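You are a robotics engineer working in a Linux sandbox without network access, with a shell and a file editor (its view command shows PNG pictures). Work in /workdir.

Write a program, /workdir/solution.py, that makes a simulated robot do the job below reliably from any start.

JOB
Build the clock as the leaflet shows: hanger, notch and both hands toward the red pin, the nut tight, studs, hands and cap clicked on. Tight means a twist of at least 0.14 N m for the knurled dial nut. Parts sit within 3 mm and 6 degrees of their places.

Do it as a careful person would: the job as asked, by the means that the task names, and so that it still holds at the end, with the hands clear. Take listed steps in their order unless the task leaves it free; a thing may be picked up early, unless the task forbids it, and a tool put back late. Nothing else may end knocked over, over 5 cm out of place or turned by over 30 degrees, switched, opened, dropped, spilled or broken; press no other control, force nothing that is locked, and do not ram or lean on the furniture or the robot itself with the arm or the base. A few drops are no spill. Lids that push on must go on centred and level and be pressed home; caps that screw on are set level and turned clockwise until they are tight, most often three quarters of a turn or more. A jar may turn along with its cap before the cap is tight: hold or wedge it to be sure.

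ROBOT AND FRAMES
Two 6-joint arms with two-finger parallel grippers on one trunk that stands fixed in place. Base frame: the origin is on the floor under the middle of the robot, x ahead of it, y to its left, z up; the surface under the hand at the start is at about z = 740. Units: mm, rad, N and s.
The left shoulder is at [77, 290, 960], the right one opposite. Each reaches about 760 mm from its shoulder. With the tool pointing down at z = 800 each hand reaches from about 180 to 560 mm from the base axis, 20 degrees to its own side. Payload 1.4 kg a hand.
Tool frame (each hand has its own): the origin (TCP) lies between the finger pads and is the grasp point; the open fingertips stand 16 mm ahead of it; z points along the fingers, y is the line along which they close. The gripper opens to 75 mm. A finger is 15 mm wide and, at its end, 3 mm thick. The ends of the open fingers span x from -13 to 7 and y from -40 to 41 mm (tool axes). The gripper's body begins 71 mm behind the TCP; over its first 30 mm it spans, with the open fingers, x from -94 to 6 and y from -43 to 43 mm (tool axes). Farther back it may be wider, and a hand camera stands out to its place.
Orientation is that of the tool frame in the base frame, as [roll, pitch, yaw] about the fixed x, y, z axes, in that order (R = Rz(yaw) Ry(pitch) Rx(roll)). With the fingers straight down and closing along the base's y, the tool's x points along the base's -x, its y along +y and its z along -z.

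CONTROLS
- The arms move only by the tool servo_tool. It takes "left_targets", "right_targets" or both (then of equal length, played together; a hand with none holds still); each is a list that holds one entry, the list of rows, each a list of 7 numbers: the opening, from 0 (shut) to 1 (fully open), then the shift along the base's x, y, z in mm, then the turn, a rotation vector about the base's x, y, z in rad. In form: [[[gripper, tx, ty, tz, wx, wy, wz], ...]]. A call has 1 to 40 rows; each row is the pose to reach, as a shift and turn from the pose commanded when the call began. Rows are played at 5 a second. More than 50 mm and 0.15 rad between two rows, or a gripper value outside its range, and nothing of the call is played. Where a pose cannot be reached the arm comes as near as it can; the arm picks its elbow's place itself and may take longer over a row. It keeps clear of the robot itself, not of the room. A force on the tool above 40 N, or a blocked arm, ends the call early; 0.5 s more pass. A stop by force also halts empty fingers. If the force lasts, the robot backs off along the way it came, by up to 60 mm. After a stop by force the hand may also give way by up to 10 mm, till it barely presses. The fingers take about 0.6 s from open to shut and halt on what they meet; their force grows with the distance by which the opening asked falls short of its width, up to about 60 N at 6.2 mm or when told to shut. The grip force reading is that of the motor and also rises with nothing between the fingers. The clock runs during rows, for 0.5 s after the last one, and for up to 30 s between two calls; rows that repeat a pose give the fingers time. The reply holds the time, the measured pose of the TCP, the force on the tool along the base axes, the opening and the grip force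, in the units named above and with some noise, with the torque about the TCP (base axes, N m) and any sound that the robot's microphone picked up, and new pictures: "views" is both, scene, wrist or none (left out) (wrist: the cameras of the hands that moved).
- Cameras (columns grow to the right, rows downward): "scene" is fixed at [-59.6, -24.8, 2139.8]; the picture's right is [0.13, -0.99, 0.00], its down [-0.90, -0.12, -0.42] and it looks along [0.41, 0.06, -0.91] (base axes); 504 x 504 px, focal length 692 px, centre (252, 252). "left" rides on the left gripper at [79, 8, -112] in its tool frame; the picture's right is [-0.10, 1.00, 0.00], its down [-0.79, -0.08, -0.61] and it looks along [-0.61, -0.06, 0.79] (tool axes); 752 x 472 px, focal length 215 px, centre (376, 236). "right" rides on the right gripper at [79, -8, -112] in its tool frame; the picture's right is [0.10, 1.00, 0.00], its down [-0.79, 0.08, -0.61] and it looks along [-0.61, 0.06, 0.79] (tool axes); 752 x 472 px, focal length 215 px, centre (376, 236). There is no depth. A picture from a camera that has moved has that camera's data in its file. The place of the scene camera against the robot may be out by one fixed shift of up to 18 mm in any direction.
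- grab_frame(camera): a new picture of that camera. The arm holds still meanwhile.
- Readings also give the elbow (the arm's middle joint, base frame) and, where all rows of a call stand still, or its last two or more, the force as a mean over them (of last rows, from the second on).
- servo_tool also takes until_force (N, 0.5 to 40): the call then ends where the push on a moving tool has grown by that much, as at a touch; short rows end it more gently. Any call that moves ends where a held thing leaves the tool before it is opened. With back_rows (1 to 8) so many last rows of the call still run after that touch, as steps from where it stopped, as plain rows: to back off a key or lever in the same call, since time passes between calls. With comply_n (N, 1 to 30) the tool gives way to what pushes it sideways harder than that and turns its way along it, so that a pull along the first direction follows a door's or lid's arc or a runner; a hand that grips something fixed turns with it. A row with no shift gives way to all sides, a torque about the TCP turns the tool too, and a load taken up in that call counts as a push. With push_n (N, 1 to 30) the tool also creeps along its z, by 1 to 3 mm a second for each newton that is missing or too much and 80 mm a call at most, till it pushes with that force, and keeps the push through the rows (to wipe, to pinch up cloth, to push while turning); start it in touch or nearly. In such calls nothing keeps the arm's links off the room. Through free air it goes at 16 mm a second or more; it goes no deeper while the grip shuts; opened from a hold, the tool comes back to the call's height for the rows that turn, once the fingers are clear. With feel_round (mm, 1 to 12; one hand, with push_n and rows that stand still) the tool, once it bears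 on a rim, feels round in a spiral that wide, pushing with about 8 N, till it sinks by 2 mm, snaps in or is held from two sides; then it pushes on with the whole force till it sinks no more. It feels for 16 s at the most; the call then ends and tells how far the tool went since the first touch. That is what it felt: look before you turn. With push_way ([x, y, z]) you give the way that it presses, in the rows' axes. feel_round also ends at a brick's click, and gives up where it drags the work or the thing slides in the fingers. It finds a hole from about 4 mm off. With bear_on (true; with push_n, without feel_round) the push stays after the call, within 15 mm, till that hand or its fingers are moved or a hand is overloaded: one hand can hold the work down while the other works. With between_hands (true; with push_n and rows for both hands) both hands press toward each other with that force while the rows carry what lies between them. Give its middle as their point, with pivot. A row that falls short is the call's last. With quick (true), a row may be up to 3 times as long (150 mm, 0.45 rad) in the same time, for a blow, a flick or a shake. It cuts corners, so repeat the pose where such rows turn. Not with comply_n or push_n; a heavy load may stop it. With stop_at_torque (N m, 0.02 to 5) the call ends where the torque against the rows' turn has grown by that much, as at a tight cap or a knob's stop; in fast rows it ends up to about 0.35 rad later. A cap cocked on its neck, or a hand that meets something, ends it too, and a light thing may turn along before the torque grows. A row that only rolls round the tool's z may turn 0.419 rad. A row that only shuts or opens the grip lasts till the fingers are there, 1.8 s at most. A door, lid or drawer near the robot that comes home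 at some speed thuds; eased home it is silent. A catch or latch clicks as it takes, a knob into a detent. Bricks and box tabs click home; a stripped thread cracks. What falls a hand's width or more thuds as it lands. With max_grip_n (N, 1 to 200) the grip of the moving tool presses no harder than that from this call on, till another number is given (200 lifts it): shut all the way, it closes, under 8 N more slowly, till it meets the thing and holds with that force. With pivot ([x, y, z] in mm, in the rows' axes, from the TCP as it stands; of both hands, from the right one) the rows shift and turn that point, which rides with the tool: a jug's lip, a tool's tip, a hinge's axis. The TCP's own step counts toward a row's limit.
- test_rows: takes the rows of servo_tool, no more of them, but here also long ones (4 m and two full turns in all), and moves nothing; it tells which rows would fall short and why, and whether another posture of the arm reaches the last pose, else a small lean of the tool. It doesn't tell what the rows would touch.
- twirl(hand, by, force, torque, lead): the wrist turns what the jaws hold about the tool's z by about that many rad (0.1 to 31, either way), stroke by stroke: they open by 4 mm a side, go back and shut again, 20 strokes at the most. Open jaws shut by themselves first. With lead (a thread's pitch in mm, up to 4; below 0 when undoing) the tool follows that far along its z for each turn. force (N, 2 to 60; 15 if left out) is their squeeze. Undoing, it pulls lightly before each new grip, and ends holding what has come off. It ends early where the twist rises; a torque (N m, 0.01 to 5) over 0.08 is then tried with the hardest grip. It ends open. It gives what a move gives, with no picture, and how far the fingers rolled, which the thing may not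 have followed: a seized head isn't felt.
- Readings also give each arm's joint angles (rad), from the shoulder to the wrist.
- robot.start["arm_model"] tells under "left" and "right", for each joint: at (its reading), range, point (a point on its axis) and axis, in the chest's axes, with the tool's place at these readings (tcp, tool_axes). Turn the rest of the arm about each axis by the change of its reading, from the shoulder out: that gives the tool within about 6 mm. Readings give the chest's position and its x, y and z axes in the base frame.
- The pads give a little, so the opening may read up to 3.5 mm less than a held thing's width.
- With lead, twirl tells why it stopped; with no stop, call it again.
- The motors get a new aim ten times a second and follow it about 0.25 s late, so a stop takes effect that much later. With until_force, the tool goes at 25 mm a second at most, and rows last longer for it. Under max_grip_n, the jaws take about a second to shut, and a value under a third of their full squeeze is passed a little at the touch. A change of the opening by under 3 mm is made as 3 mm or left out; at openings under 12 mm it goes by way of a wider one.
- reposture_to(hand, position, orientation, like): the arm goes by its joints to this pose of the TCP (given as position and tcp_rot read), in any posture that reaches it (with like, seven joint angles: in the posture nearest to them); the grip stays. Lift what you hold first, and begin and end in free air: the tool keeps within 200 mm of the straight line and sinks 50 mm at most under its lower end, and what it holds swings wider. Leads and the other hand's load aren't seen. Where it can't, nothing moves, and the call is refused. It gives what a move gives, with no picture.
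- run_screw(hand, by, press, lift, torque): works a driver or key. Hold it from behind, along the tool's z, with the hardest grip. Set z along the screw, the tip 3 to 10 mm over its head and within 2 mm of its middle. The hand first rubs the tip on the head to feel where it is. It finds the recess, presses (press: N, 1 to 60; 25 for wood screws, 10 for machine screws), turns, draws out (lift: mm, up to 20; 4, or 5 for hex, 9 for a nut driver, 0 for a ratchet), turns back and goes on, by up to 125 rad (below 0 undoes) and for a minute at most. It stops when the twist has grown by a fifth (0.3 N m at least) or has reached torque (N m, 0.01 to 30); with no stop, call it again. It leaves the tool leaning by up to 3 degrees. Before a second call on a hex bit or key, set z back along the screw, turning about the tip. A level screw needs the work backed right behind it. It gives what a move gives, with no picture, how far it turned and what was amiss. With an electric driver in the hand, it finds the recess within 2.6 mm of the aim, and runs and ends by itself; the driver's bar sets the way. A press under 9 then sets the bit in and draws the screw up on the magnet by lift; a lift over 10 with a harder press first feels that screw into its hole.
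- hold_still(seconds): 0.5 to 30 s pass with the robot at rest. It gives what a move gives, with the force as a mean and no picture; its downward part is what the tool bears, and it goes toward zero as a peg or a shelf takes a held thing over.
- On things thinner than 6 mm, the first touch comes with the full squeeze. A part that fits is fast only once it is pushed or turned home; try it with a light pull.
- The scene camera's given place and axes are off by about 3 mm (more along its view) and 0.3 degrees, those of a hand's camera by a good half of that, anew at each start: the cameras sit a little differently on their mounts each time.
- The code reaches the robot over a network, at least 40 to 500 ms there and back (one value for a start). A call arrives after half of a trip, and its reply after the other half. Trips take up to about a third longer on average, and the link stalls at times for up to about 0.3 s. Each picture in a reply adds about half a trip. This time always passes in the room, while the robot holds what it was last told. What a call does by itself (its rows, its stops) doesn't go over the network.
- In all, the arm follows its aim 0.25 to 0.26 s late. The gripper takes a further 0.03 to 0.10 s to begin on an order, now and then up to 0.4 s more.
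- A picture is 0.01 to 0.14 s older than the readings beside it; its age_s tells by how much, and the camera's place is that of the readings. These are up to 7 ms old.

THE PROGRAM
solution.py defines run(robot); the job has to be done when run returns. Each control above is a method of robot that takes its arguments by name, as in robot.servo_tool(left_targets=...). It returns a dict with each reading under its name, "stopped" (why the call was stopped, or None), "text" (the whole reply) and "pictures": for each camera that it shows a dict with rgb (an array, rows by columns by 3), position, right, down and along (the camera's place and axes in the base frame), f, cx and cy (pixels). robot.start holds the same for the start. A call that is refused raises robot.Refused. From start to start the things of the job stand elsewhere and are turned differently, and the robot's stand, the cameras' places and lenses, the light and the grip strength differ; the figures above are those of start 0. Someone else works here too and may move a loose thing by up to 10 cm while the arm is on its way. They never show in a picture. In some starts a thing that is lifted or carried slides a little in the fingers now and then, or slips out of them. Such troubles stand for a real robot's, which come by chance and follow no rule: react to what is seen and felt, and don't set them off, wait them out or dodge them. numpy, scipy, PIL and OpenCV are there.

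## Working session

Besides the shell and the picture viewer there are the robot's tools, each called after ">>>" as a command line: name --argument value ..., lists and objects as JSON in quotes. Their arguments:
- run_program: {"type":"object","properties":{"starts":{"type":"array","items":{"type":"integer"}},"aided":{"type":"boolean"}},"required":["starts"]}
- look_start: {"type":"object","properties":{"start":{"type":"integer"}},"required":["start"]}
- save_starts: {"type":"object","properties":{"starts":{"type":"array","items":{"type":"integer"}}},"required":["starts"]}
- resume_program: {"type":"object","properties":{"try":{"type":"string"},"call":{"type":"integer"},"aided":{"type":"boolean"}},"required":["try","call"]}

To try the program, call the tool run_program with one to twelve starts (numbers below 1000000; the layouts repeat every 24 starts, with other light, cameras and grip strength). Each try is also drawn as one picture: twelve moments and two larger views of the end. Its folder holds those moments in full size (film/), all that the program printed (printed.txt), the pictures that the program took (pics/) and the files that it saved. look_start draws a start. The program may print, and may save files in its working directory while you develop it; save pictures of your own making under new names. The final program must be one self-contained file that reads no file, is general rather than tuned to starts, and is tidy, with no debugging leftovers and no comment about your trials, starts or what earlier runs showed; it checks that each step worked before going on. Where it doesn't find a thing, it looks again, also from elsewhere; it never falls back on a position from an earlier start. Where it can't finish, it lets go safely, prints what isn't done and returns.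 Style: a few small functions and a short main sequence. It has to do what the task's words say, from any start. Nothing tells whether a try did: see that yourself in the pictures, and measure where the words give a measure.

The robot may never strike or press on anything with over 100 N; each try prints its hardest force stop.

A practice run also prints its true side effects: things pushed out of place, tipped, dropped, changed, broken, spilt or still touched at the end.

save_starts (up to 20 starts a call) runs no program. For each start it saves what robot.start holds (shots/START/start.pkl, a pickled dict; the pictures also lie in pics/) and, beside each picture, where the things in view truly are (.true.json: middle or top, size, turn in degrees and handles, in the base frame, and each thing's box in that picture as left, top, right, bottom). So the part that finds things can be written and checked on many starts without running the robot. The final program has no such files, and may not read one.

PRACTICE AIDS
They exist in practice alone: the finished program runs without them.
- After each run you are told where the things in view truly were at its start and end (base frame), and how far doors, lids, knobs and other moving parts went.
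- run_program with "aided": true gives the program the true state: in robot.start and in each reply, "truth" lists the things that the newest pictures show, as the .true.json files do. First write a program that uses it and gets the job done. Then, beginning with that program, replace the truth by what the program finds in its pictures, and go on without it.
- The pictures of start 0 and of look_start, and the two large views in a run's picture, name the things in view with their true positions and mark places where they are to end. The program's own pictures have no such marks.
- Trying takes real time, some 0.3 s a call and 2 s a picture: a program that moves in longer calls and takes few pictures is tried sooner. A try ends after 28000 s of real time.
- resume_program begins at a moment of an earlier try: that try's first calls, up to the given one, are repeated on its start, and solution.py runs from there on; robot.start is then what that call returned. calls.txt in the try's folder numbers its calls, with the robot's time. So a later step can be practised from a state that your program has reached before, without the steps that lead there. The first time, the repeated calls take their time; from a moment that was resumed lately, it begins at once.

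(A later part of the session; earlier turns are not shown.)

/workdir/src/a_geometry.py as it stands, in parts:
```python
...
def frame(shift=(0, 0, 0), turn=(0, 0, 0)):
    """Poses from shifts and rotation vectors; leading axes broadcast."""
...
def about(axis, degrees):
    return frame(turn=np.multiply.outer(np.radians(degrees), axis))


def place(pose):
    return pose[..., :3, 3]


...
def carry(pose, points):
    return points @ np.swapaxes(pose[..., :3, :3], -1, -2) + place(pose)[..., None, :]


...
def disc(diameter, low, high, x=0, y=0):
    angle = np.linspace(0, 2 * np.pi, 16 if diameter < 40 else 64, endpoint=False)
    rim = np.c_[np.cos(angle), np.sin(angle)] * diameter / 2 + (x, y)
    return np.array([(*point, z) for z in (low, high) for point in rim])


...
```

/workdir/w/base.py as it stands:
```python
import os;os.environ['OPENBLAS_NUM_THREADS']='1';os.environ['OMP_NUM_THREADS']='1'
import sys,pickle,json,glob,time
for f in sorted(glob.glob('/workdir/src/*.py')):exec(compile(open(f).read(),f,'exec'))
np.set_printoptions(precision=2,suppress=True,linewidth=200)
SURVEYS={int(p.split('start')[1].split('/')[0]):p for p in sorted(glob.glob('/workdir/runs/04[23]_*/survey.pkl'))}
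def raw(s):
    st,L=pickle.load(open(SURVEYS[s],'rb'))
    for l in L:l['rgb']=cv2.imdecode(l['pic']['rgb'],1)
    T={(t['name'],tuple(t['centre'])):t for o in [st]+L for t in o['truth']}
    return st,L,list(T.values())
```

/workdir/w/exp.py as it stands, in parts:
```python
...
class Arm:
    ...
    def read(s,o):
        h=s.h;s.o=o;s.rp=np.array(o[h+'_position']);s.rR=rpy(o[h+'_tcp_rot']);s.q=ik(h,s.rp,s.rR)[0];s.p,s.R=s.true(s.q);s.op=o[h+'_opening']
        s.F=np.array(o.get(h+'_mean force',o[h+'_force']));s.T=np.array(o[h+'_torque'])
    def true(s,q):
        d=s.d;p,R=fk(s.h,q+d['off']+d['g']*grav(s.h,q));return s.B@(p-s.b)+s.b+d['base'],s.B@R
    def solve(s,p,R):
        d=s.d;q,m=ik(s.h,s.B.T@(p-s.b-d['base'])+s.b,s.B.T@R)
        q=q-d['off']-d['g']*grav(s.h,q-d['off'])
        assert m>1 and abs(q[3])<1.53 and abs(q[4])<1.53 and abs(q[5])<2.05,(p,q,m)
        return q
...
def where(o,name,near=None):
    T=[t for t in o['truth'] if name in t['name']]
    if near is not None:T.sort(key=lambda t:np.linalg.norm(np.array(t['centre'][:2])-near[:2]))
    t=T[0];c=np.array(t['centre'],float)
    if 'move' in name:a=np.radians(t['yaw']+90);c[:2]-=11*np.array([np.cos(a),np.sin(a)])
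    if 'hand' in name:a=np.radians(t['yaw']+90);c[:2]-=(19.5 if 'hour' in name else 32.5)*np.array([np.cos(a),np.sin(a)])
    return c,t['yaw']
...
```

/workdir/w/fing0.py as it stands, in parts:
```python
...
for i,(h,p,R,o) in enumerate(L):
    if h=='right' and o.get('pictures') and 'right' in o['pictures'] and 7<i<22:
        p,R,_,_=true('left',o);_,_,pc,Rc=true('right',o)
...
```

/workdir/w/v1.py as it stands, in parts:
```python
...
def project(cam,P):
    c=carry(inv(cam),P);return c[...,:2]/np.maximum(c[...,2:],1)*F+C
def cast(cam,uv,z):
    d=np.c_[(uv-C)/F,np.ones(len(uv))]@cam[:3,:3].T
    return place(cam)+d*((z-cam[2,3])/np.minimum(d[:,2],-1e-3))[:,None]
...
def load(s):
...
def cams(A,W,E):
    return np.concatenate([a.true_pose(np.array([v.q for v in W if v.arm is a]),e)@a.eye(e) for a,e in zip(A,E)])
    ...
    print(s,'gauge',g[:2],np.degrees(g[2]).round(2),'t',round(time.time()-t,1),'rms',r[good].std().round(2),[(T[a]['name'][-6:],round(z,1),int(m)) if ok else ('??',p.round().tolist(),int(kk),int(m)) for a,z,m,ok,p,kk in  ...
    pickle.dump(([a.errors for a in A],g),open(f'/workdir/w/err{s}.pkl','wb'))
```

```bash
cd /workdir && cat > w/v2.py <<'E'
__name__='x';exec(open('/workdir/w/v1.py').read())
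import matplotlib
E
python3 w/v2.py 2>&1 | tail -1; cat > w/v2.py <<'E'
__name__='x';exec(open('/workdir/w/v1.py').read())
S={}
def shape(t):
    n=t['name'];c=np.array(t['centre'],float);P=frame([*c[:2],740])@about(Z,t['yaw']+90)
    if t['tilt']>5:return
    if 'stud' in n and c[2]<750:return 'white',carry(P,disc(14,5,14))
    if 'rubber' in n:return 'red',carry(P,box((5,11),(-4,4),(3,3)))
    if 'brass' in n:return 'washer',carry(P,box((5,10),(-4,4),(1.6,1.6)))
    if 'nut' in n:return 'nut',carry(P,disc(21,0,9))
    if 'cap' in n:return 'cap',carry(P,disc(13,0,10))
    if 'hour h' in n:return 'hour',carry(P,disc(14,0,8,-19.5))
    if 'minute' in n:return 'orange',carry(P,disc(14,0,8,-32.5))
    if 'move' in n:return 'movement',carry(P,box((-39,-20),(-28,28),(0,16)))
    if 'poured' in n:return 'dial',carry(P,disc(170,58,58))
for s in SURVEYS:
    A,W,T=load(s);E,g=pickle.load(open(f'/workdir/w/err{s}.pkl','rb'));K=cams(A,W,E)
    G=frame((500+g[0],g[1],0))@about(Z,np.degrees(g[2]))@frame((-500,0,0))
    sh=[x for x in map(shape,T) if x];D=np.array([t['centre'] for t in T if 'poured' in t['name']][0])
    J=frame([D[0]-55,D[1]-235.5,740]);sh+=[('wood',carry(J,box((-61,80),(-60,60),(0,30))))]
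    sh+=[('ring',disc(14,798,798,*(D[:2]+66*np.array([np.cos(a),np.sin(a)])))) for a in np.radians([55,145,235])]
    for v,k in zip(W,K):
        k=k;used=np.zeros((472,752),'u1')
        for m,P in sh:
            P=carry(G,P);d=norm(P.mean(0)-place(k));uv=project(k,P)
            if d>330 or uv[:,1].max()>195 or uv.min()<0 or uv[:,0].max()>751:continue
            M=cv2.fillConvexPoly(np.zeros((472,752),'u1'),cv2.convexHull((uv*16).astype('i4')),1,shift=4)
            if m not in('red','washer','ring'):M=cv2.erode(M,np.ones((5,5)))
            x=v.tone[M>0];S.setdefault(m,[]).append(x[np.random.permutation(len(x))[:100]])
        uv=np.random.rand(1500,2)*(751,195);P=cast(k,uv,740);ok=(P[:,0]>250)&(P[:,0]<740)&(abs(P[:,1])<550)
        S.setdefault('table',[]).append(v.tone[uv[ok,1].astype(int),uv[ok,0].astype(int)][:100])
        S.setdefault('finger',[]).append(v.tone[250:290:4,275:290:2].reshape(-1,3) if v.gap>70 else np.zeros((0,3)))
ims=[]
for m,x in S.items():
    x=np.concatenate(x);print(m.ljust(9),len(x),*np.percentile(x,[3,15,50,85,97],axis=0).T)
    t=[]
    for (i,r) in((1,(-1.6,.9)),(2,(-3,1))):
        H=np.histogram2d(x[:,i],x[:,0],bins=100,range=[r,(-1,1.5)])[0][::-1];im=cv2.resize((255*(H/H.max())**.35).astype('u1'),None,fx=1.5,fy=1.5);im=cv2.cvtColor(im,cv2.COLOR_GRAY2BGR)
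        for a in(-.5,0,.5,1):im[:,int((a+1)*60),2]=255 if a==0 else 120
        for b in np.arange(-2.5,1,.5):
            y=int((r[1]-b)/(r[1]-r[0])*150)
            if 0<=y<150:im[y,:,2]=255 if b==0 else 120
        t.append(im)
    cv2.putText(t[0],m,(2,12),0,.45,(0,255,255));ims.append(np.vstack(t))
ims+=[ims[0]*0]*(14-len(ims));cv2.imwrite('w/a.png',cv2.resize(np.vstack([np.hstack(ims[:7]),np.hstack(ims[7:])]),None,fx=1.5,fy=1.5))
E
python3 w/v2.py
```

```text
ModuleNotFoundError: No module named 'matplotlib'
table     30800 [-0.05 -0.01  0.    0.04  0.41] [-0.23 -0.02 -0.    0.02  0.18] [-0.6  -0.23 -0.01  0.12  0.22]
finger    19360 [0.01 0.1  0.14 0.18 0.21] [-0.03  0.02  0.08  0.12  0.15] [-1.41 -1.24 -1.07 -0.84 -0.04]
white     11999 [0.14 0.17 0.19 0.2  0.21] [0.03 0.09 0.12 0.13 0.15] [-0.28  0.06  0.43  0.56  0.63]
hour      2529 [-0.89 -0.22  0.13  0.2   0.23] [-0.07  0.04  0.14  0.19  0.29] [-2.42 -1.65 -1.11 -0.27  0.25]
ring      6335 [-0.2   0.1   0.2   0.22  0.23] [0.02 0.07 0.08 0.11 0.16] [-0.76 -0.04  0.39  0.5   0.57]
movement  3100 [0.01 0.1  0.19 0.23 0.29] [-0.15  0.02  0.14  0.18  0.2 ] [-1.7  -1.33 -1.04 -0.69 -0.29]
nut       7686 [-0.01  0.08  0.4   0.74  0.92] [-1.36 -1.02 -0.66 -0.01  0.02] [-1.67 -0.75 -0.33  0.02  0.36]
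red       4486 [0.54 0.91 1.09 1.17 1.2 ] [-0.18 -0.14 -0.1  -0.04  0.  ] [-0.79 -0.61 -0.48 -0.35 -0.24]
washer    3738 [0.12 0.28 0.4  0.46 0.48] [-0.97 -0.87 -0.7  -0.35  0.17] [-0.73 -0.62 -0.45 -0.01  0.65]
cap       3631 [0.16 0.23 0.37 0.47 0.5 ] [-1.3  -1.03 -0.85 -0.48 -0.18] [-1.15 -0.93 -0.51  0.23  0.54]
dial      100 [-0.84 -0.74 -0.47 -0.12  0.15] [0.09 0.16 0.25 0.36 0.41] [-0.65 -0.5  -0.09  0.27  0.4 ]
wood      100 [0.34 0.39 0.41 0.43 0.44] [-0.28 -0.25 -0.2  -0.18 -0.16] [-0.41 -0.31 -0.17 -0.08 -0.  ]
```

View /workdir/w/a.png

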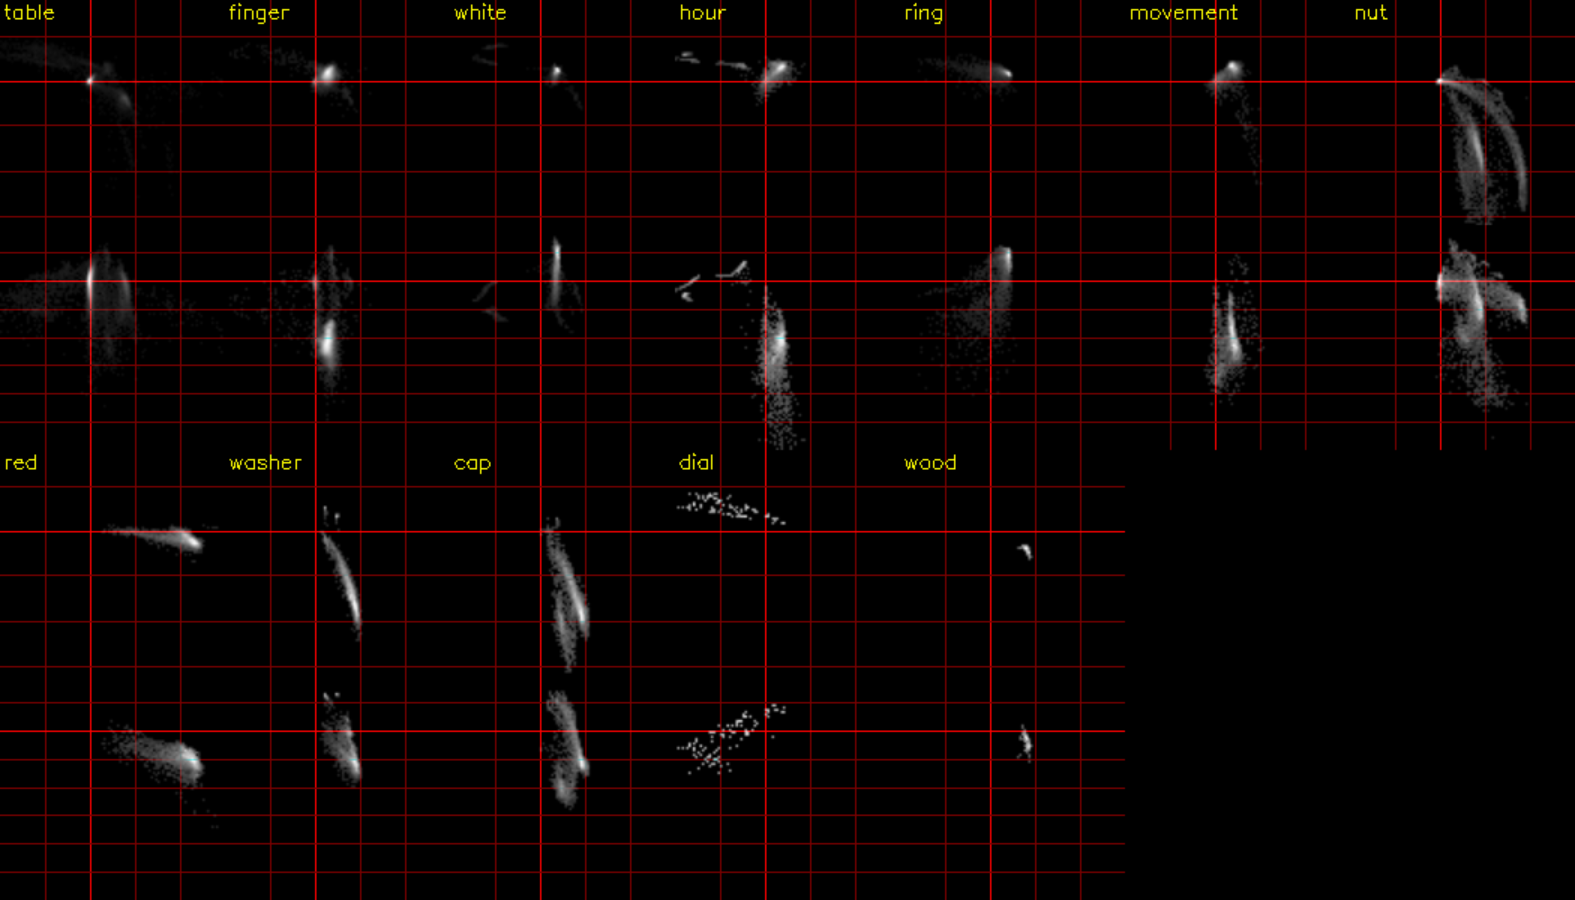

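```bash
cd /workdir && cat > w/v3.py <<'E'
__name__='x';exec(open('/workdir/w/v1.py').read())
A,W,T=load(11);ims=[]
def finger(gap,s):
    P=np.array([(6.5,0,16.5),(6.5,3,16.5),(-5.5,0,16.5),(-5.5,3,16.5),(6.5,0,0),(6.5,7,0),(-20,0,0),(-20,7,0)],float)
    return (P+(0,gap/2,0))*(1,s,1)
for a in A:
  for g in(75,30):
    V_=[v for v in W if v.arm is a and abs(v.gap-g)<5];im=np.max([v.rgb for v in V_],0) if g<40 else np.percentile([v.rgb for v in V_],75,axis=0)
    im=(255*(im/255.)**.6).astype('u1');print([round(v.gap,1) for v in V_],a.mount)
    im=cv2.resize(im[195:275,290:460],None,fx=5,fy=5,interpolation=cv2.INTER_CUBIC)
    for s in(1,-1):
        for p in project(a.mount,finger(V_[0].gap,s)):cv2.circle(im,tuple(((p-(290,195)+.5)*5).astype(int).tolist()),2,(255,0,0),-1)
    ims.append(im[...,::-1])
cv2.imwrite('w/a.png',np.vstack([np.hstack(ims[:2]),np.hstack(ims[2:])]))
E
python3 w/v3.py
```

```text
[75.0, 75.0, 74.5, 74.5, 74.5, 74.5, 74.5, 74.5, 74.5, 74.5, 74.5] [[  -0.1    -0.79   -0.61   79.11]
 [   1.     -0.08   -0.06    8.05]
 [   0.     -0.61    0.79 -112.53]
 [   0.      0.      0.      1.  ]]
[30.2, 30.2, 30.2] [[  -0.1    -0.79   -0.61   79.11]
 [   1.     -0.08   -0.06    8.05]
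 [   0.     -0.61    0.79 -112.53]
 [   0.      0.      0.      1.  ]]
[75.0, 75.0, 74.5, 74.5, 74.5, 74.8, 74.8, 74.8, 74.8, 74.8, 75.0] [[   0.1    -0.79   -0.61   79.43]
 [   1.      0.08    0.06   -7.85]
 [   0.     -0.61    0.79 -112.05]
 [   0.      0.      0.      1.  ]]
[30.2, 30.0, 30.0] [[   0.1    -0.79   -0.61   79.43]
 [   1.      0.08    0.06   -7.85]
 [   0.     -0.61    0.79 -112.05]
 [   0.      0.      0.      1.  ]]
```

View /workdir/w/a.png

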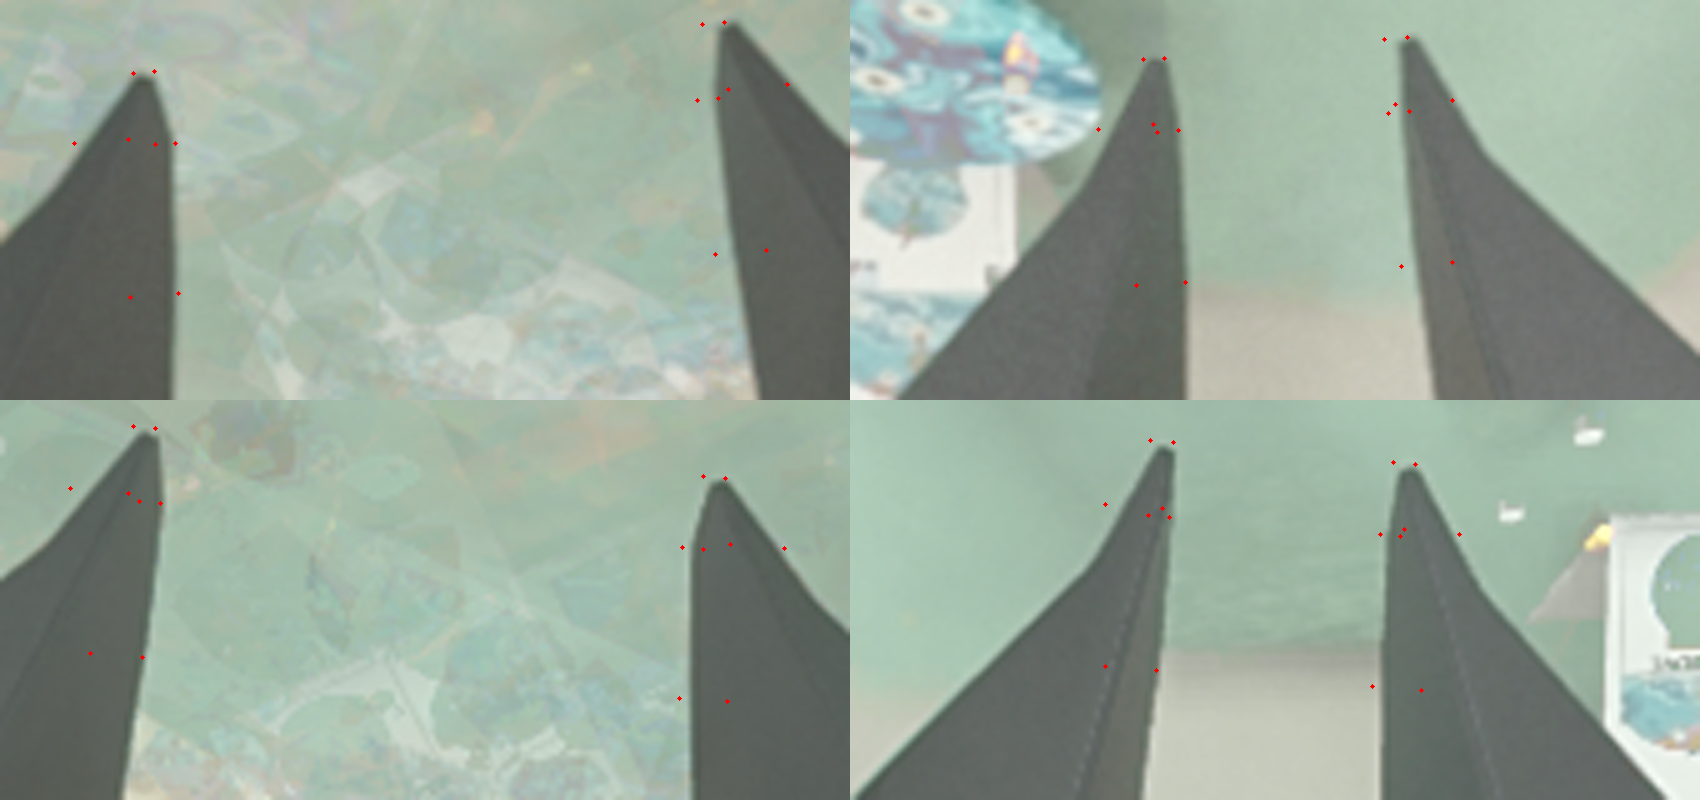

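```bash
cd /workdir && cat > src/c_things.py <<'E'


# ------------------------------------------------------------------ the things

def blade(*widths):
    return np.array([(x, side * width / 2, z) for x, width in widths
                     for side in (1, -1) for z in (0, 1.5)])


# Convex pieces with their colours. The origin is under a thing's axis; x points to the red pin.
STUD_HOLES = 66 * np.array([X, Y, -X, -Y])
SHAPES = {
    "jig": [("wood", box((-61, 99), (-60, 60), (0, 30))), ("red", disc(7, 30, 58, 88))]
    + [("wood", disc(14, 30, 49, x, y)) for x in (-48, 48) for y in (-48, 48)],
    "dial": [("teal", disc(180, 0, 6)), ("red", box((78, 81), (-6, 6), (6, 6))),
             ("white", disc(21, 6, 6))] + [("white", disc(18, 6, 6, *h[:2])) for h in STUD_HOLES],
    "movement": [("black", box((-28, 28), (-28, 28), (0, 16))), ("brass", disc(8, 16, 37)),
                 ("white", box((30, 48), (-9, 9), (16, 17))), (None, disc(5, 37, 58.5))],
    "rubber washer": [("red", disc(24, 0, 3))],
    "brass washer": [("brass", disc(22, 0, 1.6))],
    "nut": [("brass", disc(21, 0, 9))],
    "stud": [("white", disc(14, 5, 14)), ("white", disc(5, 0, 5))],
    "hour hand": [("black", disc(14, 0, 8)), ("black", blade((7, 5), (31, 10), (46, .5)))],
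    "minute hand": [("orange", disc(14, 0, 8)), ("orange", blade((7, 5), (45, 7), (72, .5)))],
    "cap": [("brass", disc(13, 0, 11))],
    "mark": [],
}


class Thing:
    def __init__(self, name, pose=None, pieces=None):
        self.name, self.pose, self.pieces = name, pose, pieces or SHAPES[name]

    def corners(self, pose=None):
        points = np.concatenate([corners for _, corners in self.pieces])
        return carry(self.pose if pose is None else pose, points)


def fingers(gap, *sections):
    """Both fingers between sections given as (z, least x, thickness)."""
    one = np.concatenate([box((x, 6.5), (0, thick), (z,)) for z, x, thick in sections])
    return [("black", (one + (gap / 2 + 1) * Y) * (1, side, 1)) for side in (1, -1)]


FINGER = (16.5, -5.5, 3), (-10, -29, 8), (-30, -50, 20), (-52, -94, 26), (-68, -94, 26)


def gripper(gap):
    motor = disc(62, -150, -88, -44)
    return ([piece for pair in zip(FINGER, FINGER[1:]) for piece in fingers(gap, *pair)]
            + [("black", box((-94, 6), (-46, 46), (-90, -68))), ("black", motor)])
E
cat > src/d_vision.py <<'E'


# ---------------------------------------------------------------------- seeing

# Ranges of log(red / green), log(blue / green) and log brightness, each against the table's.
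COLOURS = {
    "table": ((-.08, -.08, -2), (.08, .08, 1)),
    "teal": ((-3, .03, -3), (-.12, 2, 1)),
    "wood": ((.22, -.33, -2), (.55, -.08, 1)),
    "white": ((.09, .02, -.45), (.3, .3, 2)),
    "black": ((.06, .02, -4), (.35, .35, -.45)),
    "brass": ((.08, -3, -3), (.6, -.33, 2)),
    "orange": ((.6, -3, -3), (2, -.5, 2)),
    "red": ((.55, -.4, -3), (3, .2, 2)),
}
LABEL = {name: k + 1 for k, name in enumerate(COLOURS)}
UNSEEN = len(LABEL) + 1
CELL = 2.0
MAP_LOW, MAP_SIZE = np.array([100.0, -700.0]), (400, 700)
CELLS = np.moveaxis(np.indices(MAP_SIZE), 0, -1) * CELL + MAP_LOW


def sample(image, pixels, outside=0, smooth=False):
    flat = pixels.reshape(-1, pixels.shape[-2], 2).astype(np.float32)
    values = cv2.remap(image, flat, None, cv2.INTER_LINEAR if smooth else cv2.INTER_NEAREST,
                       borderValue=outside)
    return values.reshape(pixels.shape[:-1] + image.shape[2:])


def hull_of(pixels):
    return cv2.convexHull(pixels.astype(np.float32), returnPoints=False)[:, 0]


class View:
    """A hand camera's picture, sorted into colours, with the gripper blanked out."""

    def __init__(self, arm, picture):
        self.arm, self.q, self.gap = arm, arm.q - arm.slack, arm.opening
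        self.rgb, self.focus = picture["rgb"], picture["f"]
        self.middle = np.array([picture["cx"], picture["cy"]]) - .5
        self.aim_camera()
        light = np.log(cv2.GaussianBlur(self.rgb.astype(np.float32), (0, 0), .7) + 4)
        tone = np.dstack([light[..., 0] - light[..., 1], light[..., 2] - light[..., 1],
                          light.mean(2)])
        hand = self.cover(gripper(self.gap), self.tool, 7)
        if arm.table_tone is None:
            pixels = np.argwhere(~hand)[::20]
            arm.table_tone = np.median(tone[tuple(pixels[on_bench(
                self.cast(pixels[:, ::-1], TABLE))].T)], 0)
        self.bare = np.zeros(hand.shape, np.uint8)
        for name, limits in COLOURS.items():
            self.bare[cv2.inRange(tone - arm.table_tone, *limits) > 0] = LABEL[name]
        self.labels = np.where(hand, np.uint8(UNSEEN), self.bare)

    def aim_camera(self):
        self.tool = self.arm.true_pose(self.q)
        self.camera = self.tool @ self.arm.eye()

    def project(self, points, camera=None):
        seen = carry(inv(self.camera if camera is None else camera), points)
        return seen[..., :2] / np.maximum(seen[..., 2:], 1) * self.focus + self.middle

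    def cast(self, pixels, height):
        rays = np.c_[(pixels - self.middle) / self.focus, np.ones(len(pixels))] @ self.camera[:3, :3].T
        return place(self.camera) + rays * (
            (height - self.camera[2, 3]) / np.minimum(rays[:, 2], -1e-3))[:, None]

    def cover(self, pieces, pose, margin):
        mask = np.zeros(self.rgb.shape[:2], np.uint8)
        for _, corners in pieces:
            pixels = np.clip(self.project(carry(pose, corners)), -5000, 5000)
            cv2.fillConvexPoly(mask, pixels[hull_of(pixels)].round().astype(np.int32), 1)
        return cv2.dilate(mask, np.ones((margin, margin))) > 0

    def worth(self, points):
        """How well it shows places: about 1 from close by, 0 from far off or at a grazing angle."""
        way = place(self.camera) - points
        distance = norm(way, axis=-1)
        return (distance < 520) * (way[..., 2] > .25 * distance) / (1 + (distance / 250) ** 3)


def on_bench(points):
    return (abs(points[..., 0] - 500) < 300) & (abs(points[..., 1]) < 620)


def outline(view, pieces, pose):
    """Points along the outline of a thing's pieces, with their colours and normals in a view."""
    found, shapes = [], []
    for colour, corners in pieces:
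        pixels = view.project(carry(pose, corners))
        start = hull_of(pixels)
        end = np.roll(start, -1)
        lengths = np.maximum(norm(pixels[end] - pixels[start], axis=1), 1e-6)
        normals = (pixels[end] - pixels[start])[:, ::-1] * (1, -1) / lengths[:, None]
        shapes.append((colour, normals, (pixels[start] * normals).sum(1)))
        if colour and lengths.sum() > 8:
            count = int(np.clip(lengths.sum() / 2.5, 8, 24 + lengths.sum() / 20))
            along = np.interp((np.arange(count) + .5) / count * lengths.sum(),
                              np.r_[0, lengths.cumsum()], np.arange(len(start) + 1))
            k = along.astype(int)
            points = corners[start[k]] + (along - k)[:, None] * (corners[end[k]] - corners[start[k]])
            found.append(np.c_[points, normals[k], np.full(count, LABEL[colour])])
    found = np.concatenate(found + [np.zeros((0, 6))])
    beside = view.project(carry(pose, found[:, :3])) + found[:, 3:5]
    for colour, normals, limits in shapes:
        keep = (found[:, 5] != LABEL.get(colour)) | ((beside @ normals.T - limits).max(1) > 0)
        found, beside = found[keep], beside[keep]
    return found[:, :3], found[:, 3:5], found[:, 5]


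def edges(view, thing, reach):
    """Looks across a thing's outline for its colour's edge. Gives the outline's points and
    normals, the pixels where the edge is (nan if nowhere), and which of them are in sight."""
    points, normals, colours = outline(view, thing.pieces, thing.pose)
    pixels = view.project(carry(thing.pose, points))
    if not len(points):
        return points, normals, pixels, np.zeros(0, bool)
    steps = np.arange(-reach - 2, reach + 2.1, .5)
    across = pixels[:, None] + steps[:, None] * normals[:, None]
    labels = sample(view.labels, across, UNSEEN)
    shade = sample(view.rgb, across, smooth=True).astype(float)
    slope = norm(shade[:, 3:] - shade[:, :-3], axis=2)
    slope = slope[:, 1:] + slope[:, :-1]
    inside, free = labels == colours[:, None], labels != UNSEEN
    is_edge = ((inside[:, :-8] | inside[:, 2:-6]) & ~inside[:, 8:] & free[:, 8:] & free[:, 4:-4]
               & (slope[:, 2:-2] >= np.maximum(slope[:, 1:-3], slope[:, 3:-1])))
    best = (is_edge * slope[:, 2:-2] / (1 + (steps[4:-4] / reach) ** 2)).argmax(1)
    rows = np.arange(len(points))
    before, top, after = (slope[rows, best + k] for k in (1, 2, 3))
    offset = steps[best + 4] + .25 * (after - before) / np.maximum(2 * top - before - after, 1e-6)
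    offset[~is_edge.any(1)] = np.nan
    return points, normals, pixels + offset[:, None] * normals, free[:, 2 * reach:-2 * reach].all(1)


def adjust(sightings, freedom, noise, arms=()):
    """Moves things (by their freedom: mm and rad along six ways), and calibrates arms, so that
    each sighting (view, thing, points, normals, pixels) comes true."""
    things, count = list(freedom), len(USUAL) * len(arms)
    spreads = np.array([freedom[thing] for thing in things], float)
    free, poses = spreads > 0, np.array([thing.pose for thing in things])
    views = list(dict.fromkeys(sighting[0] for sighting in sightings))
    of_view, of_thing = (np.concatenate([np.full(len(s[2]), group.index(s[k])) for s in sightings])
                         for k, group in enumerate((views, things)))
    points, normals, pixels = (np.concatenate([s[k] for s in sightings]) for k in (2, 3, 4))
    own = [[k for k, view in enumerate(views) if view.arm is arm] for arm in arms]

    def state(x):
        moves, cameras = np.zeros(free.shape), np.array([view.camera for view in views])
        moves[free] = x[count:] * spreads[free]
        errors = USUAL + SPREAD * x[:count].reshape(-1, len(USUAL))
        for arm, e, ks in zip(arms, errors, own):
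            cameras[ks] = arm.true_pose(np.array([views[k].q for k in ks]), e) @ arm.eye(e)
        moved = frame(turn=moves[:, 3:]) @ poses
        moved[:, :3, 3] = place(poses) + moves[:, :3]
        return errors, cameras, moved

    def misfit(x):
        _, cameras, moved = state(x)
        between = (inv(cameras)[:, None] @ moved)[of_view, of_thing]
        seen = np.einsum("nij,nj->ni", between[:, :3, :3], points) + place(between)
        return ((views[0].project(seen, np.eye(4)) - pixels) * normals).sum(1) / noise

    x = np.concatenate([(arm.errors - USUAL) / SPREAD for arm in arms] + [np.zeros(free.sum())])
    for step in range(8):
        off = misfit(x)
        if step % 4 == 0:
            slopes = np.array([misfit(x + nudge) - off for nudge in np.eye(len(x)) / 1000]) * 1000
        weighted = slopes / (1 + (off / 1.5) ** 2)
        x -= np.linalg.solve(weighted @ slopes.T + np.eye(len(x)), weighted @ off + x)
    errors, _, moved = state(x)
    for arm, e in zip(arms, errors):
        arm.errors = e
    for thing, pose in zip(things, moved):
        thing.pose = pose


def edge_sightings(views, things, reach):
    found = []
    for thing in things:
        for view in views:
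            points, normals, pixels, _ = edges(view, thing, reach)
            good = ~np.isnan(pixels[:, 0])
            if good.sum() > 5 and view.worth(place(thing.pose)):
                found.append((view, thing, points[good], normals[good], pixels[good]))
    return found


def fit(thing, views, freedom, reaches=(5, 3, 2)):
    """Lays a thing's outline on the views; gives the share of it that then lies on an edge."""
    for reach in reaches:
        sightings = edge_sightings(views, [thing], reach)
        if not sightings:
            return 0
        adjust(sightings, {thing: freedom}, reach / 4)
    shares = []
    for view in views:
        points, _, pixels, in_sight = edges(view, thing, 2)
        off = norm(view.project(carry(thing.pose, points)) - pixels, axis=1)
        shares.append(((off < .9) & in_sight).sum() / max(in_sight.sum(), 10))
    return np.mean(sorted(shares)[len(shares) // 2:])
E
python3 - <<'E'
import re
p='/workdir/src/b_arm.py';s=open(p).read()
s=s.replace("self.load, self.hold = None, None","self.load, self.hold, self.table_tone = None, None, None")
s=s.replace("+ [(0, 2)] * 3 + [(0, .003)] * 3).T","+ [(0, .4)] * 3 + [(0, .003)] * 3).T")
s=s.replace("return frame(e[CAMERA_SHIFT]) @ self.mount @ frame(turn=e[CAMERA_TURN])","return frame(e[CAMERA_SHIFT], e[CAMERA_TURN]) @ self.mount")
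open(p,'w').write(s)
E
cat >> w/base.py <<'E'
def load(s):
    st,L,T=raw(s)
    class Rb:start=st
    A={h:Arm(Rb,h) for h in('left','right')};W=[]
    for h,a in A.items():
        View(a,{**st['pictures'][h],'rgb':cv2.imread(SURVEYS[s].replace('survey.pkl',f'pics/000_{h}.png'))[...,::-1].copy()})
    for l in L:
        a=A[l['h']];a.q,a.slack,a.opening=l['q'],l['slack'],l['op'];W.append(View(a,{**l['pic'],'rgb':l['rgb']}))
    return list(A.values()),W,T
PAL=np.array([(90,90,90),(60,140,60),(0,160,200),(160,110,60),(255,255,255),(0,0,0),(220,200,0),(255,120,0),(255,0,0),(200,0,200)],'u1')
def draw(v,things,box_=None,sc=3,lab=False,reach=2):
    im=PAL[v.labels] if lab else v.rgb
    x0,y0,x1,y1=box_ or (0,0,752,472);im=cv2.copyMakeBorder(im,200,200,200,200,0)[y0+200:y1+200,x0+200:x1+200]
    im=cv2.resize(im,None,fx=sc,fy=sc,interpolation=cv2.INTER_NEAREST if lab else cv2.INTER_CUBIC)
    P=lambda p:tuple((((p-(x0,y0)+.5)*sc-.5)*8).clip(-1e5,1e5).astype(int).tolist())
    for t in things:
        for _,c in t.pieces:
            px=v.project(carry(t.pose,c));cv2.polylines(im,[np.array([P(p) for p in px[hull_of(px)]])],True,(255,0,255),1,cv2.LINE_AA,3)
        if reach:
          for p in edges(v,t,reach)[2]:
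            if not np.isnan(p[0]):cv2.circle(im,P(p),12,(255,255,0),-1,cv2.LINE_AA,3)
    return im
def sheet(ims,cols,name='w/a.png'):
    h=max(i.shape[0] for i in ims);w=max(i.shape[1] for i in ims);M=np.zeros((h*-(-len(ims)//cols),w*cols,3),'u1')
    for k,i in enumerate(ims):M[k//cols*h:,k%cols*w:][:i.shape[0],:i.shape[1]]=i
    cv2.imwrite('/workdir/'+name,M[...,::-1])
def crop(v,t,n=160,**k):
    p=v.project(t.corners());c=(p.min(0)+p.max(0))/2;r=int(min(np.ptp(p,axis=0).max()/2+6,150));c=np.clip(c,(0,0),(751,471)).astype(int)
    return draw(v,[t],(c[0]-r,c[1]-r,c[0]+r,c[1]+r),n/2/r,**k)
E
cat > w/v4.py <<'E'
exec(open('/workdir/w/base.py').read())
A,W,T=load(11);print([a.table_tone for a in A])
ims=[]
for v in (W[2],W[9],W[20]):
    t=Thing('g',v.tool,gripper(v.gap));ims+=[draw(v,[t],sc=1,reach=0),draw(v,[],sc=1,lab=True)]
sheet(ims,2)
E
python3 w/v4.py
```

```text
[array([-0.2 , -0.17,  4.9 ], dtype=float32), array([-0.25, -0.17,  4.85], dtype=float32)]
```

View /workdir/w/a.png

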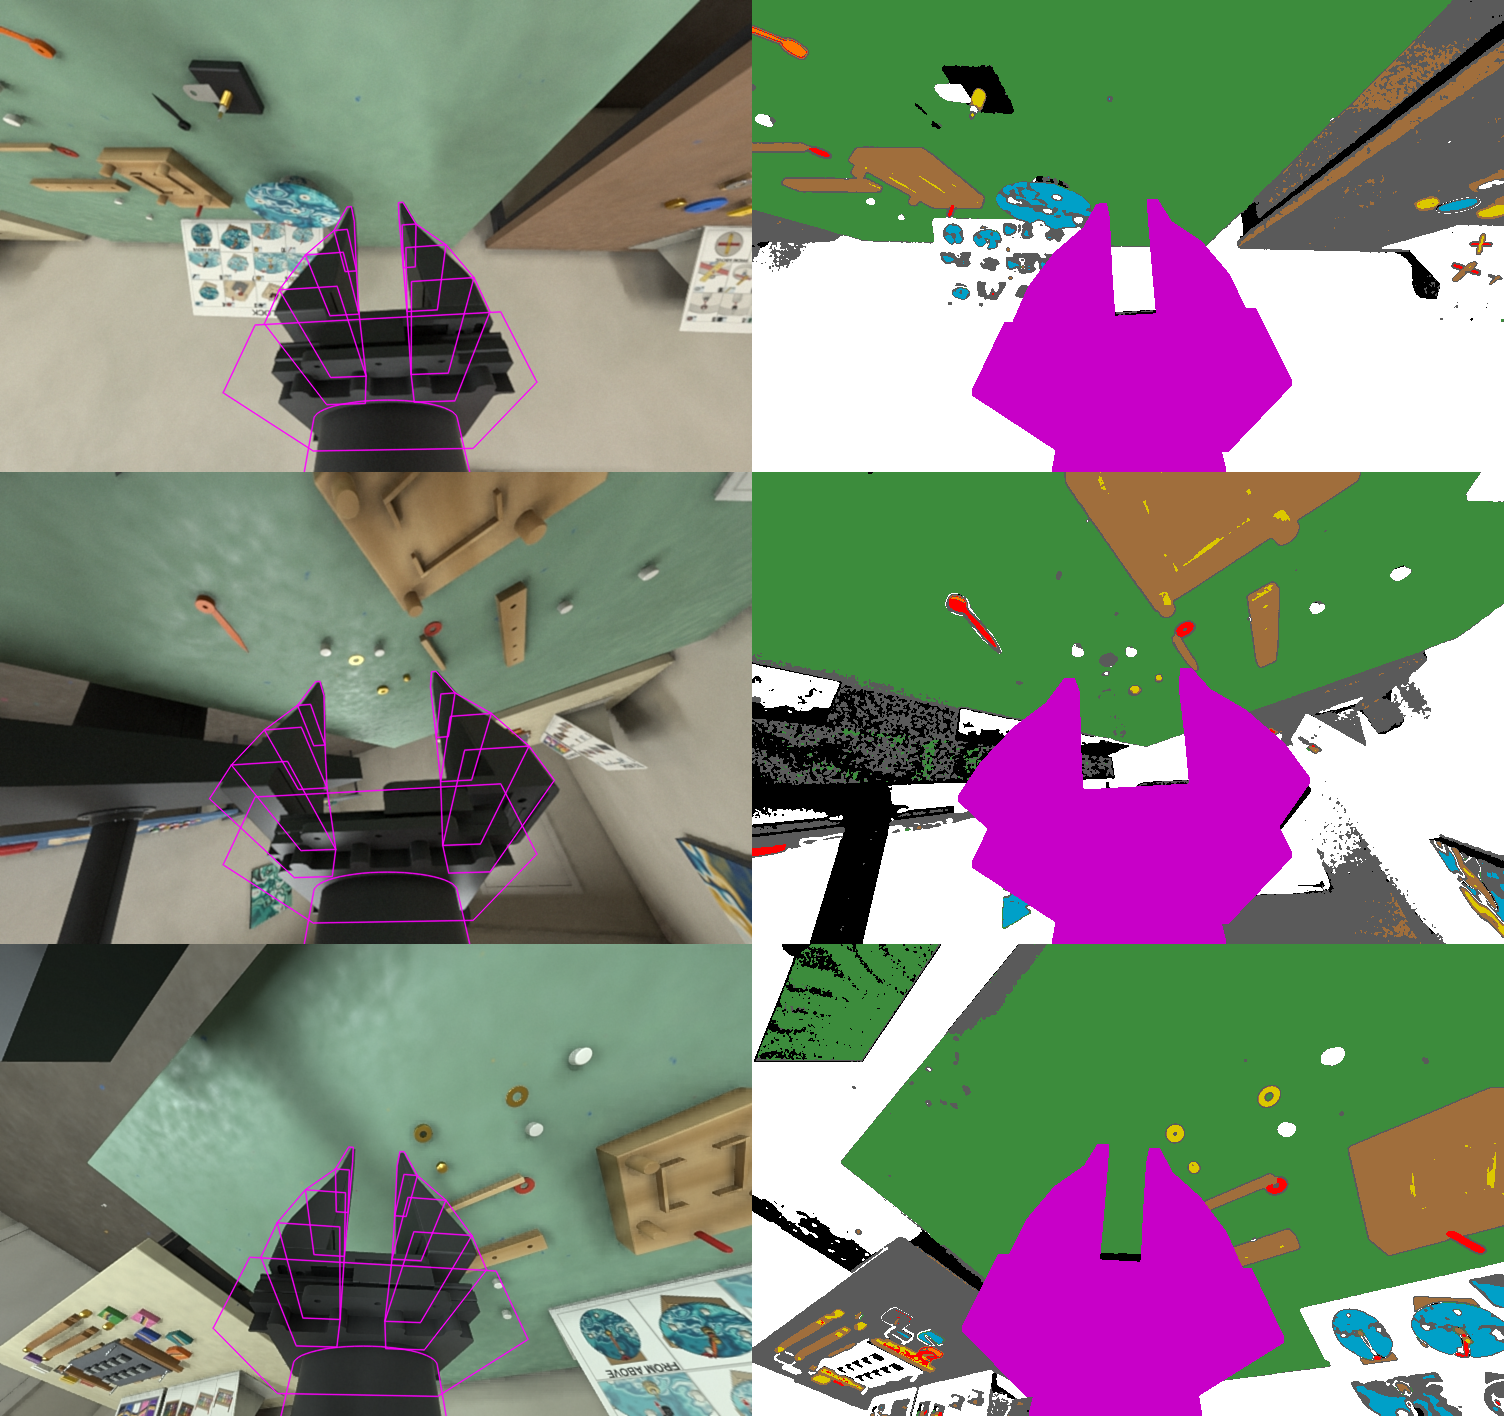

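```bash
cd /workdir && python3 - <<'E'
p='/workdir/src/d_vision.py';s=open(p).read()
a=s.index('class View:');b=s.index('    def aim_camera')
s=s[:a]+'''class View:
    """A hand camera's picture, sorted into colours."""

    def __init__(self, arm, picture):
        self.arm, self.q, self.gap = arm, arm.q - arm.slack, arm.opening
        self.rgb, self.focus = picture["rgb"], picture["f"]
        self.middle = np.array([picture["cx"], picture["cy"]]) - .5
        self.aim_camera()
        light = np.log(cv2.GaussianBlur(self.rgb.astype(np.float32), (0, 0), .7) + 4)
        red, green, blue = np.moveaxis(light, 2, 0)
        tone = np.dstack([red - green, blue - green, light.mean(2)])
        if arm.table_tone is None:
            pixels = np.argwhere(green[:200] > 0)[::20]
            arm.table_tone = np.median(tone[tuple(pixels[on_bench(
                self.cast(pixels[:, ::-1], TABLE))].T)], 0)
        self.labels = np.zeros(green.shape, np.uint8)
        for name, limits in COLOURS.items():
            self.labels[cv2.inRange(tone - arm.table_tone, *limits) > 0] = LABEL[name]
        dark_line = cv2.morphologyEx(green, cv2.MORPH_BLACKHAT, np.ones((9, 9))) > .4
        self.labels[dark_line & (self.labels <= LABEL["table"])] = LABEL["black"]

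    def blank_gripper(self):
        self.aim_camera()
        self.labels[self.cover(gripper(self.gap), self.tool, 5)] = UNSEEN
        return self

'''+s[b:]
s=s.replace('''"orange": ((.6, -3, -3), (2, -.5, 2)),
    "red": ((.55, -.4, -3), (3, .2, 2)),''','''"orange": ((.57, -3, -3), (2, -.25, 2)),
    "red": ((.55, -.25, -3), (3, .2, 2)),''').replace("(.6, -.33, 2)","(.57, -.33, 2)")
open(p,'w').write(s)
p='/workdir/src/c_things.py';s=open(p).read()
s=s.replace('box((-94, 6), (-46, 46), (-90, -68))','box((-94, 5), (-44, 44), (-88, -64))')
open(p,'w').write(s)
E
cat > w/v5.py <<'E'
exec(open('/workdir/w/base.py').read())
D=[]
for s in SURVEYS:
    A,W,T=load(s)
    for a in A:
        L=[];sh=[]
        for v in W:
            if v.arm is not a:continue
            t=Thing('f',v.tool,fingers(v.gap,*FINGER[:2]));q=fit(t,[v],(3,3,3,0,0,0));sh.append([*place(inv(v.tool)@t.pose),q,v.gap])
            P,N,px,_=edges(v,t,2);ok=~np.isnan(px[:,0])&(P[:,2]>-8)
            L.append((v.gap,px[ok],np.sign(P[ok,1])))
        sh=np.array(sh);print(s,a.name,np.median(sh[sh[:,4]>50],0),np.median(sh[sh[:,4]<50],0),sh[:,:3].std(0))
        D.append((a.mount,L))
pickle.dump(D,open('w/fing.pkl','wb'))
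E
python3 w/v5.py; cat > w/v6.py <<'E'
exec(open('/workdir/w/base.py').read())
D=pickle.load(open('w/fing.pkl','rb'))
p0=np.array([1,6.5,16.5,-5.5,3,6.5,-29,8,0,1]);sd=np.array([1,.3,.3,2,1,1,3,2,1,.01])
def one(p,sh,m,L):
    r=[];M=inv(m)
    for gap,px,sg in L[::2]:
        c=np.concatenate([box((p[3],p[1]),(0,p[4]),(p[2],)),box((p[6],p[5]),(p[8],p[7]),(-10,))])+(gap/2*p[9]+p[0])*Y
        for s in(1,-1):
            u=carry(M,c*(1,s,1)+sh);u=u[:,:2]/u[:,2:]*215.2+(375.5,235.5);u=u[hull_of(u)];e=np.roll(u,-1,0)-u;n=e[:,::-1]*(1,-1)/norm(e,axis=1)[:,None]
            r.append((px[sg==s]@n.T-(u*n).sum(1)).max(1))
    return np.concatenate(r)
n=[len(one(p0,0,*d)) for d in D]
def res(x):return np.concatenate([one(x[:10],x[10+3*i:13+3*i],*d)/.5 for i,d in enumerate(D)]+[(x[:10]-p0)/sd,x[10:]/1.5])
from scipy.sparse import lil_matrix
S=lil_matrix((sum(n)+76,76));S[:sum(n),:10]=1;k=0
for i,m in enumerate(n):S[k:k+m,10+3*i:13+3*i]=1;k+=m
for j in range(76):S[k+j,j]=1
o=least_squares(res,np.r_[p0,np.zeros(66)],jac_sparsity=S,loss='soft_l1',max_nfev=30,diff_step=1e-3)
print(o.x[:10],np.median(abs(o.fun))*.5);sh=o.x[10:].reshape(-1,3);print(sh[::2].mean(0),sh[1::2].mean(0),sh.std(0))
E
python3 w/v6.py
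```

```text
20 left [-3.47 -0.31  0.07  0.31 75.1 ] [-5.81 -0.64  3.74  0.35 29.9 ] [1.08 0.43 2.05]
20 right [-0.76  1.74 -1.08  0.24 74.8 ] [-0.48  2.08 -1.59  0.21 30.2 ] [1.64 1.13 2.92]
11 left [ 0.24  1.1  -1.86  0.35 74.5 ] [-1.76  0.99 -0.32  0.23 30.2 ] [1.21 0.44 2.54]
11 right [-1.88  1.04  0.8   0.35 74.8 ] [-3.53  1.2   3.23  0.39 30.  ] [1.33 0.19 2.33]
12 left [-4.95  0.81  1.64  0.29 75.  ] [-4.73  0.14  3.11  0.34 30.5 ] [1.13 0.65 2.05]
12 right [-2.38  0.99 -0.81  0.31 75.  ] [-5.23  1.17  4.34  0.29 30.2 ] [1.89 0.91 2.78]
18 left [-3.26  0.78  0.52  0.34 75.1 ] [-5.41  0.59  3.94  0.34 30.  ] [0.86 0.13 1.59]
18 right [-0.8  -0.81  0.45  0.39 74.8 ] [-2.56 -0.74  2.16  0.37 30.  ] [1.   0.11 2.1 ]
2 left [-1.49 -2.05 -1.76  0.27 75.  ] [ 0.75 -0.25 -0.28  0.21 30.2 ] [2.03 1.25 3.11]
2 right [-0.72  0.15 -2.63  0.35 74.5 ] [-3.84  0.35  3.21  0.4  30.  ] [1.23 0.24 2.33]
21 left [-2.68  0.98 -0.64  0.29 74.9 ] [-4.98  2.11 -1.09  0.24 30.4 ] [3.28 0.95 2.68]
21 right [-4.93 -0.17  3.18  0.39 74.9 ] [-7.02  0.06  5.77  0.4  30.4 ] [1.33 0.5  2.31]
22 left [-1.23 -0.73 -1.03  0.24 75.  ] [-0.94 -0.27 -1.4   0.23 30.8 ] [1.73 1.02 2.46]
22 right [-3.88  0.87 -2.21  0.19 74.9 ] [-9.21  3.12  5.52  0.4  30.6 ] [3.   0.88 3.73]
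23 left [-4.77 -0.13  3.83  0.32 75.  ] [-3.34 -0.39 -1.46  0.39 30.  ] [0.99 0.28 3.48]
23 right [-2.6  -0.32  0.81  0.32 75.  ] [-4.65 -0.21  4.3   0.47 30.1 ] [1.63 0.41 2.6 ]
3 left [-4.84 -1.1   0.92  0.31 74.7 ] [-7.72 -2.42  2.92  0.37 30.  ] [3.32 1.03 2.65]
3 right [-2.38  1.31  1.57  0.27 75.1 ] [-4.54  1.49  4.23  0.31 30.3 ] [1.18 0.7  2.16]
7 left [-1.98 -0.28 -0.05  0.31 74.9 ] [-4.52 -0.48  4.35  0.35 30.2 ] [1.11 0.18 1.88]
7 right [-5.11 -0.81  3.43  0.23 74.9 ] [-5.05 -0.48  1.62  0.32 29.5 ] [1.53 0.68 2.93]
8 left [-3.29 -0.63  2.23  0.31 74.7 ] [-5.11 -0.75  4.15  0.35 29.8 ] [1.41 0.46 3.96]
8 right [-1.88  1.08 -0.85  0.26 75.  ] [-4.91  2.37  2.02  0.23 30.2 ] [1.81 1.05 2.91]
[  0.21   4.63  18.86  -7.52   2.54   4.38 -33.24   7.94   0.61   1.02] 0.21575438544329018
[-1.04 -0.16 -1.3 ] [-0.82  0.75 -0.55] [1.84 1.26 2.05]
```

```bash
cd /workdir && cat > w/v7.py <<'E'
exec(open('/workdir/w/base.py').read())
A,W,T=load(21);ims=[]
for v in (W[0],W[2],W[9]):
    t=Thing('f',v.tool,fingers(v.gap,*FINGER[:2]));q=fit(t,[v],(3,3,3,0,0,0));print(place(inv(v.tool)@t.pose),q)
    ims+=[draw(v,[t],(295,195,455,285),5),draw(v,[t],(295,195,455,285),5,lab=True)]
sheet(ims,2)
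E
python3 w/v7.py
```

```text
[-0.59  0.97 -0.64] 0.1774193548387097
[-4.98  2.12 -4.61] 0.22580645161290322
[ 2.58  0.53 -2.  ] 0.3225806451612903
```

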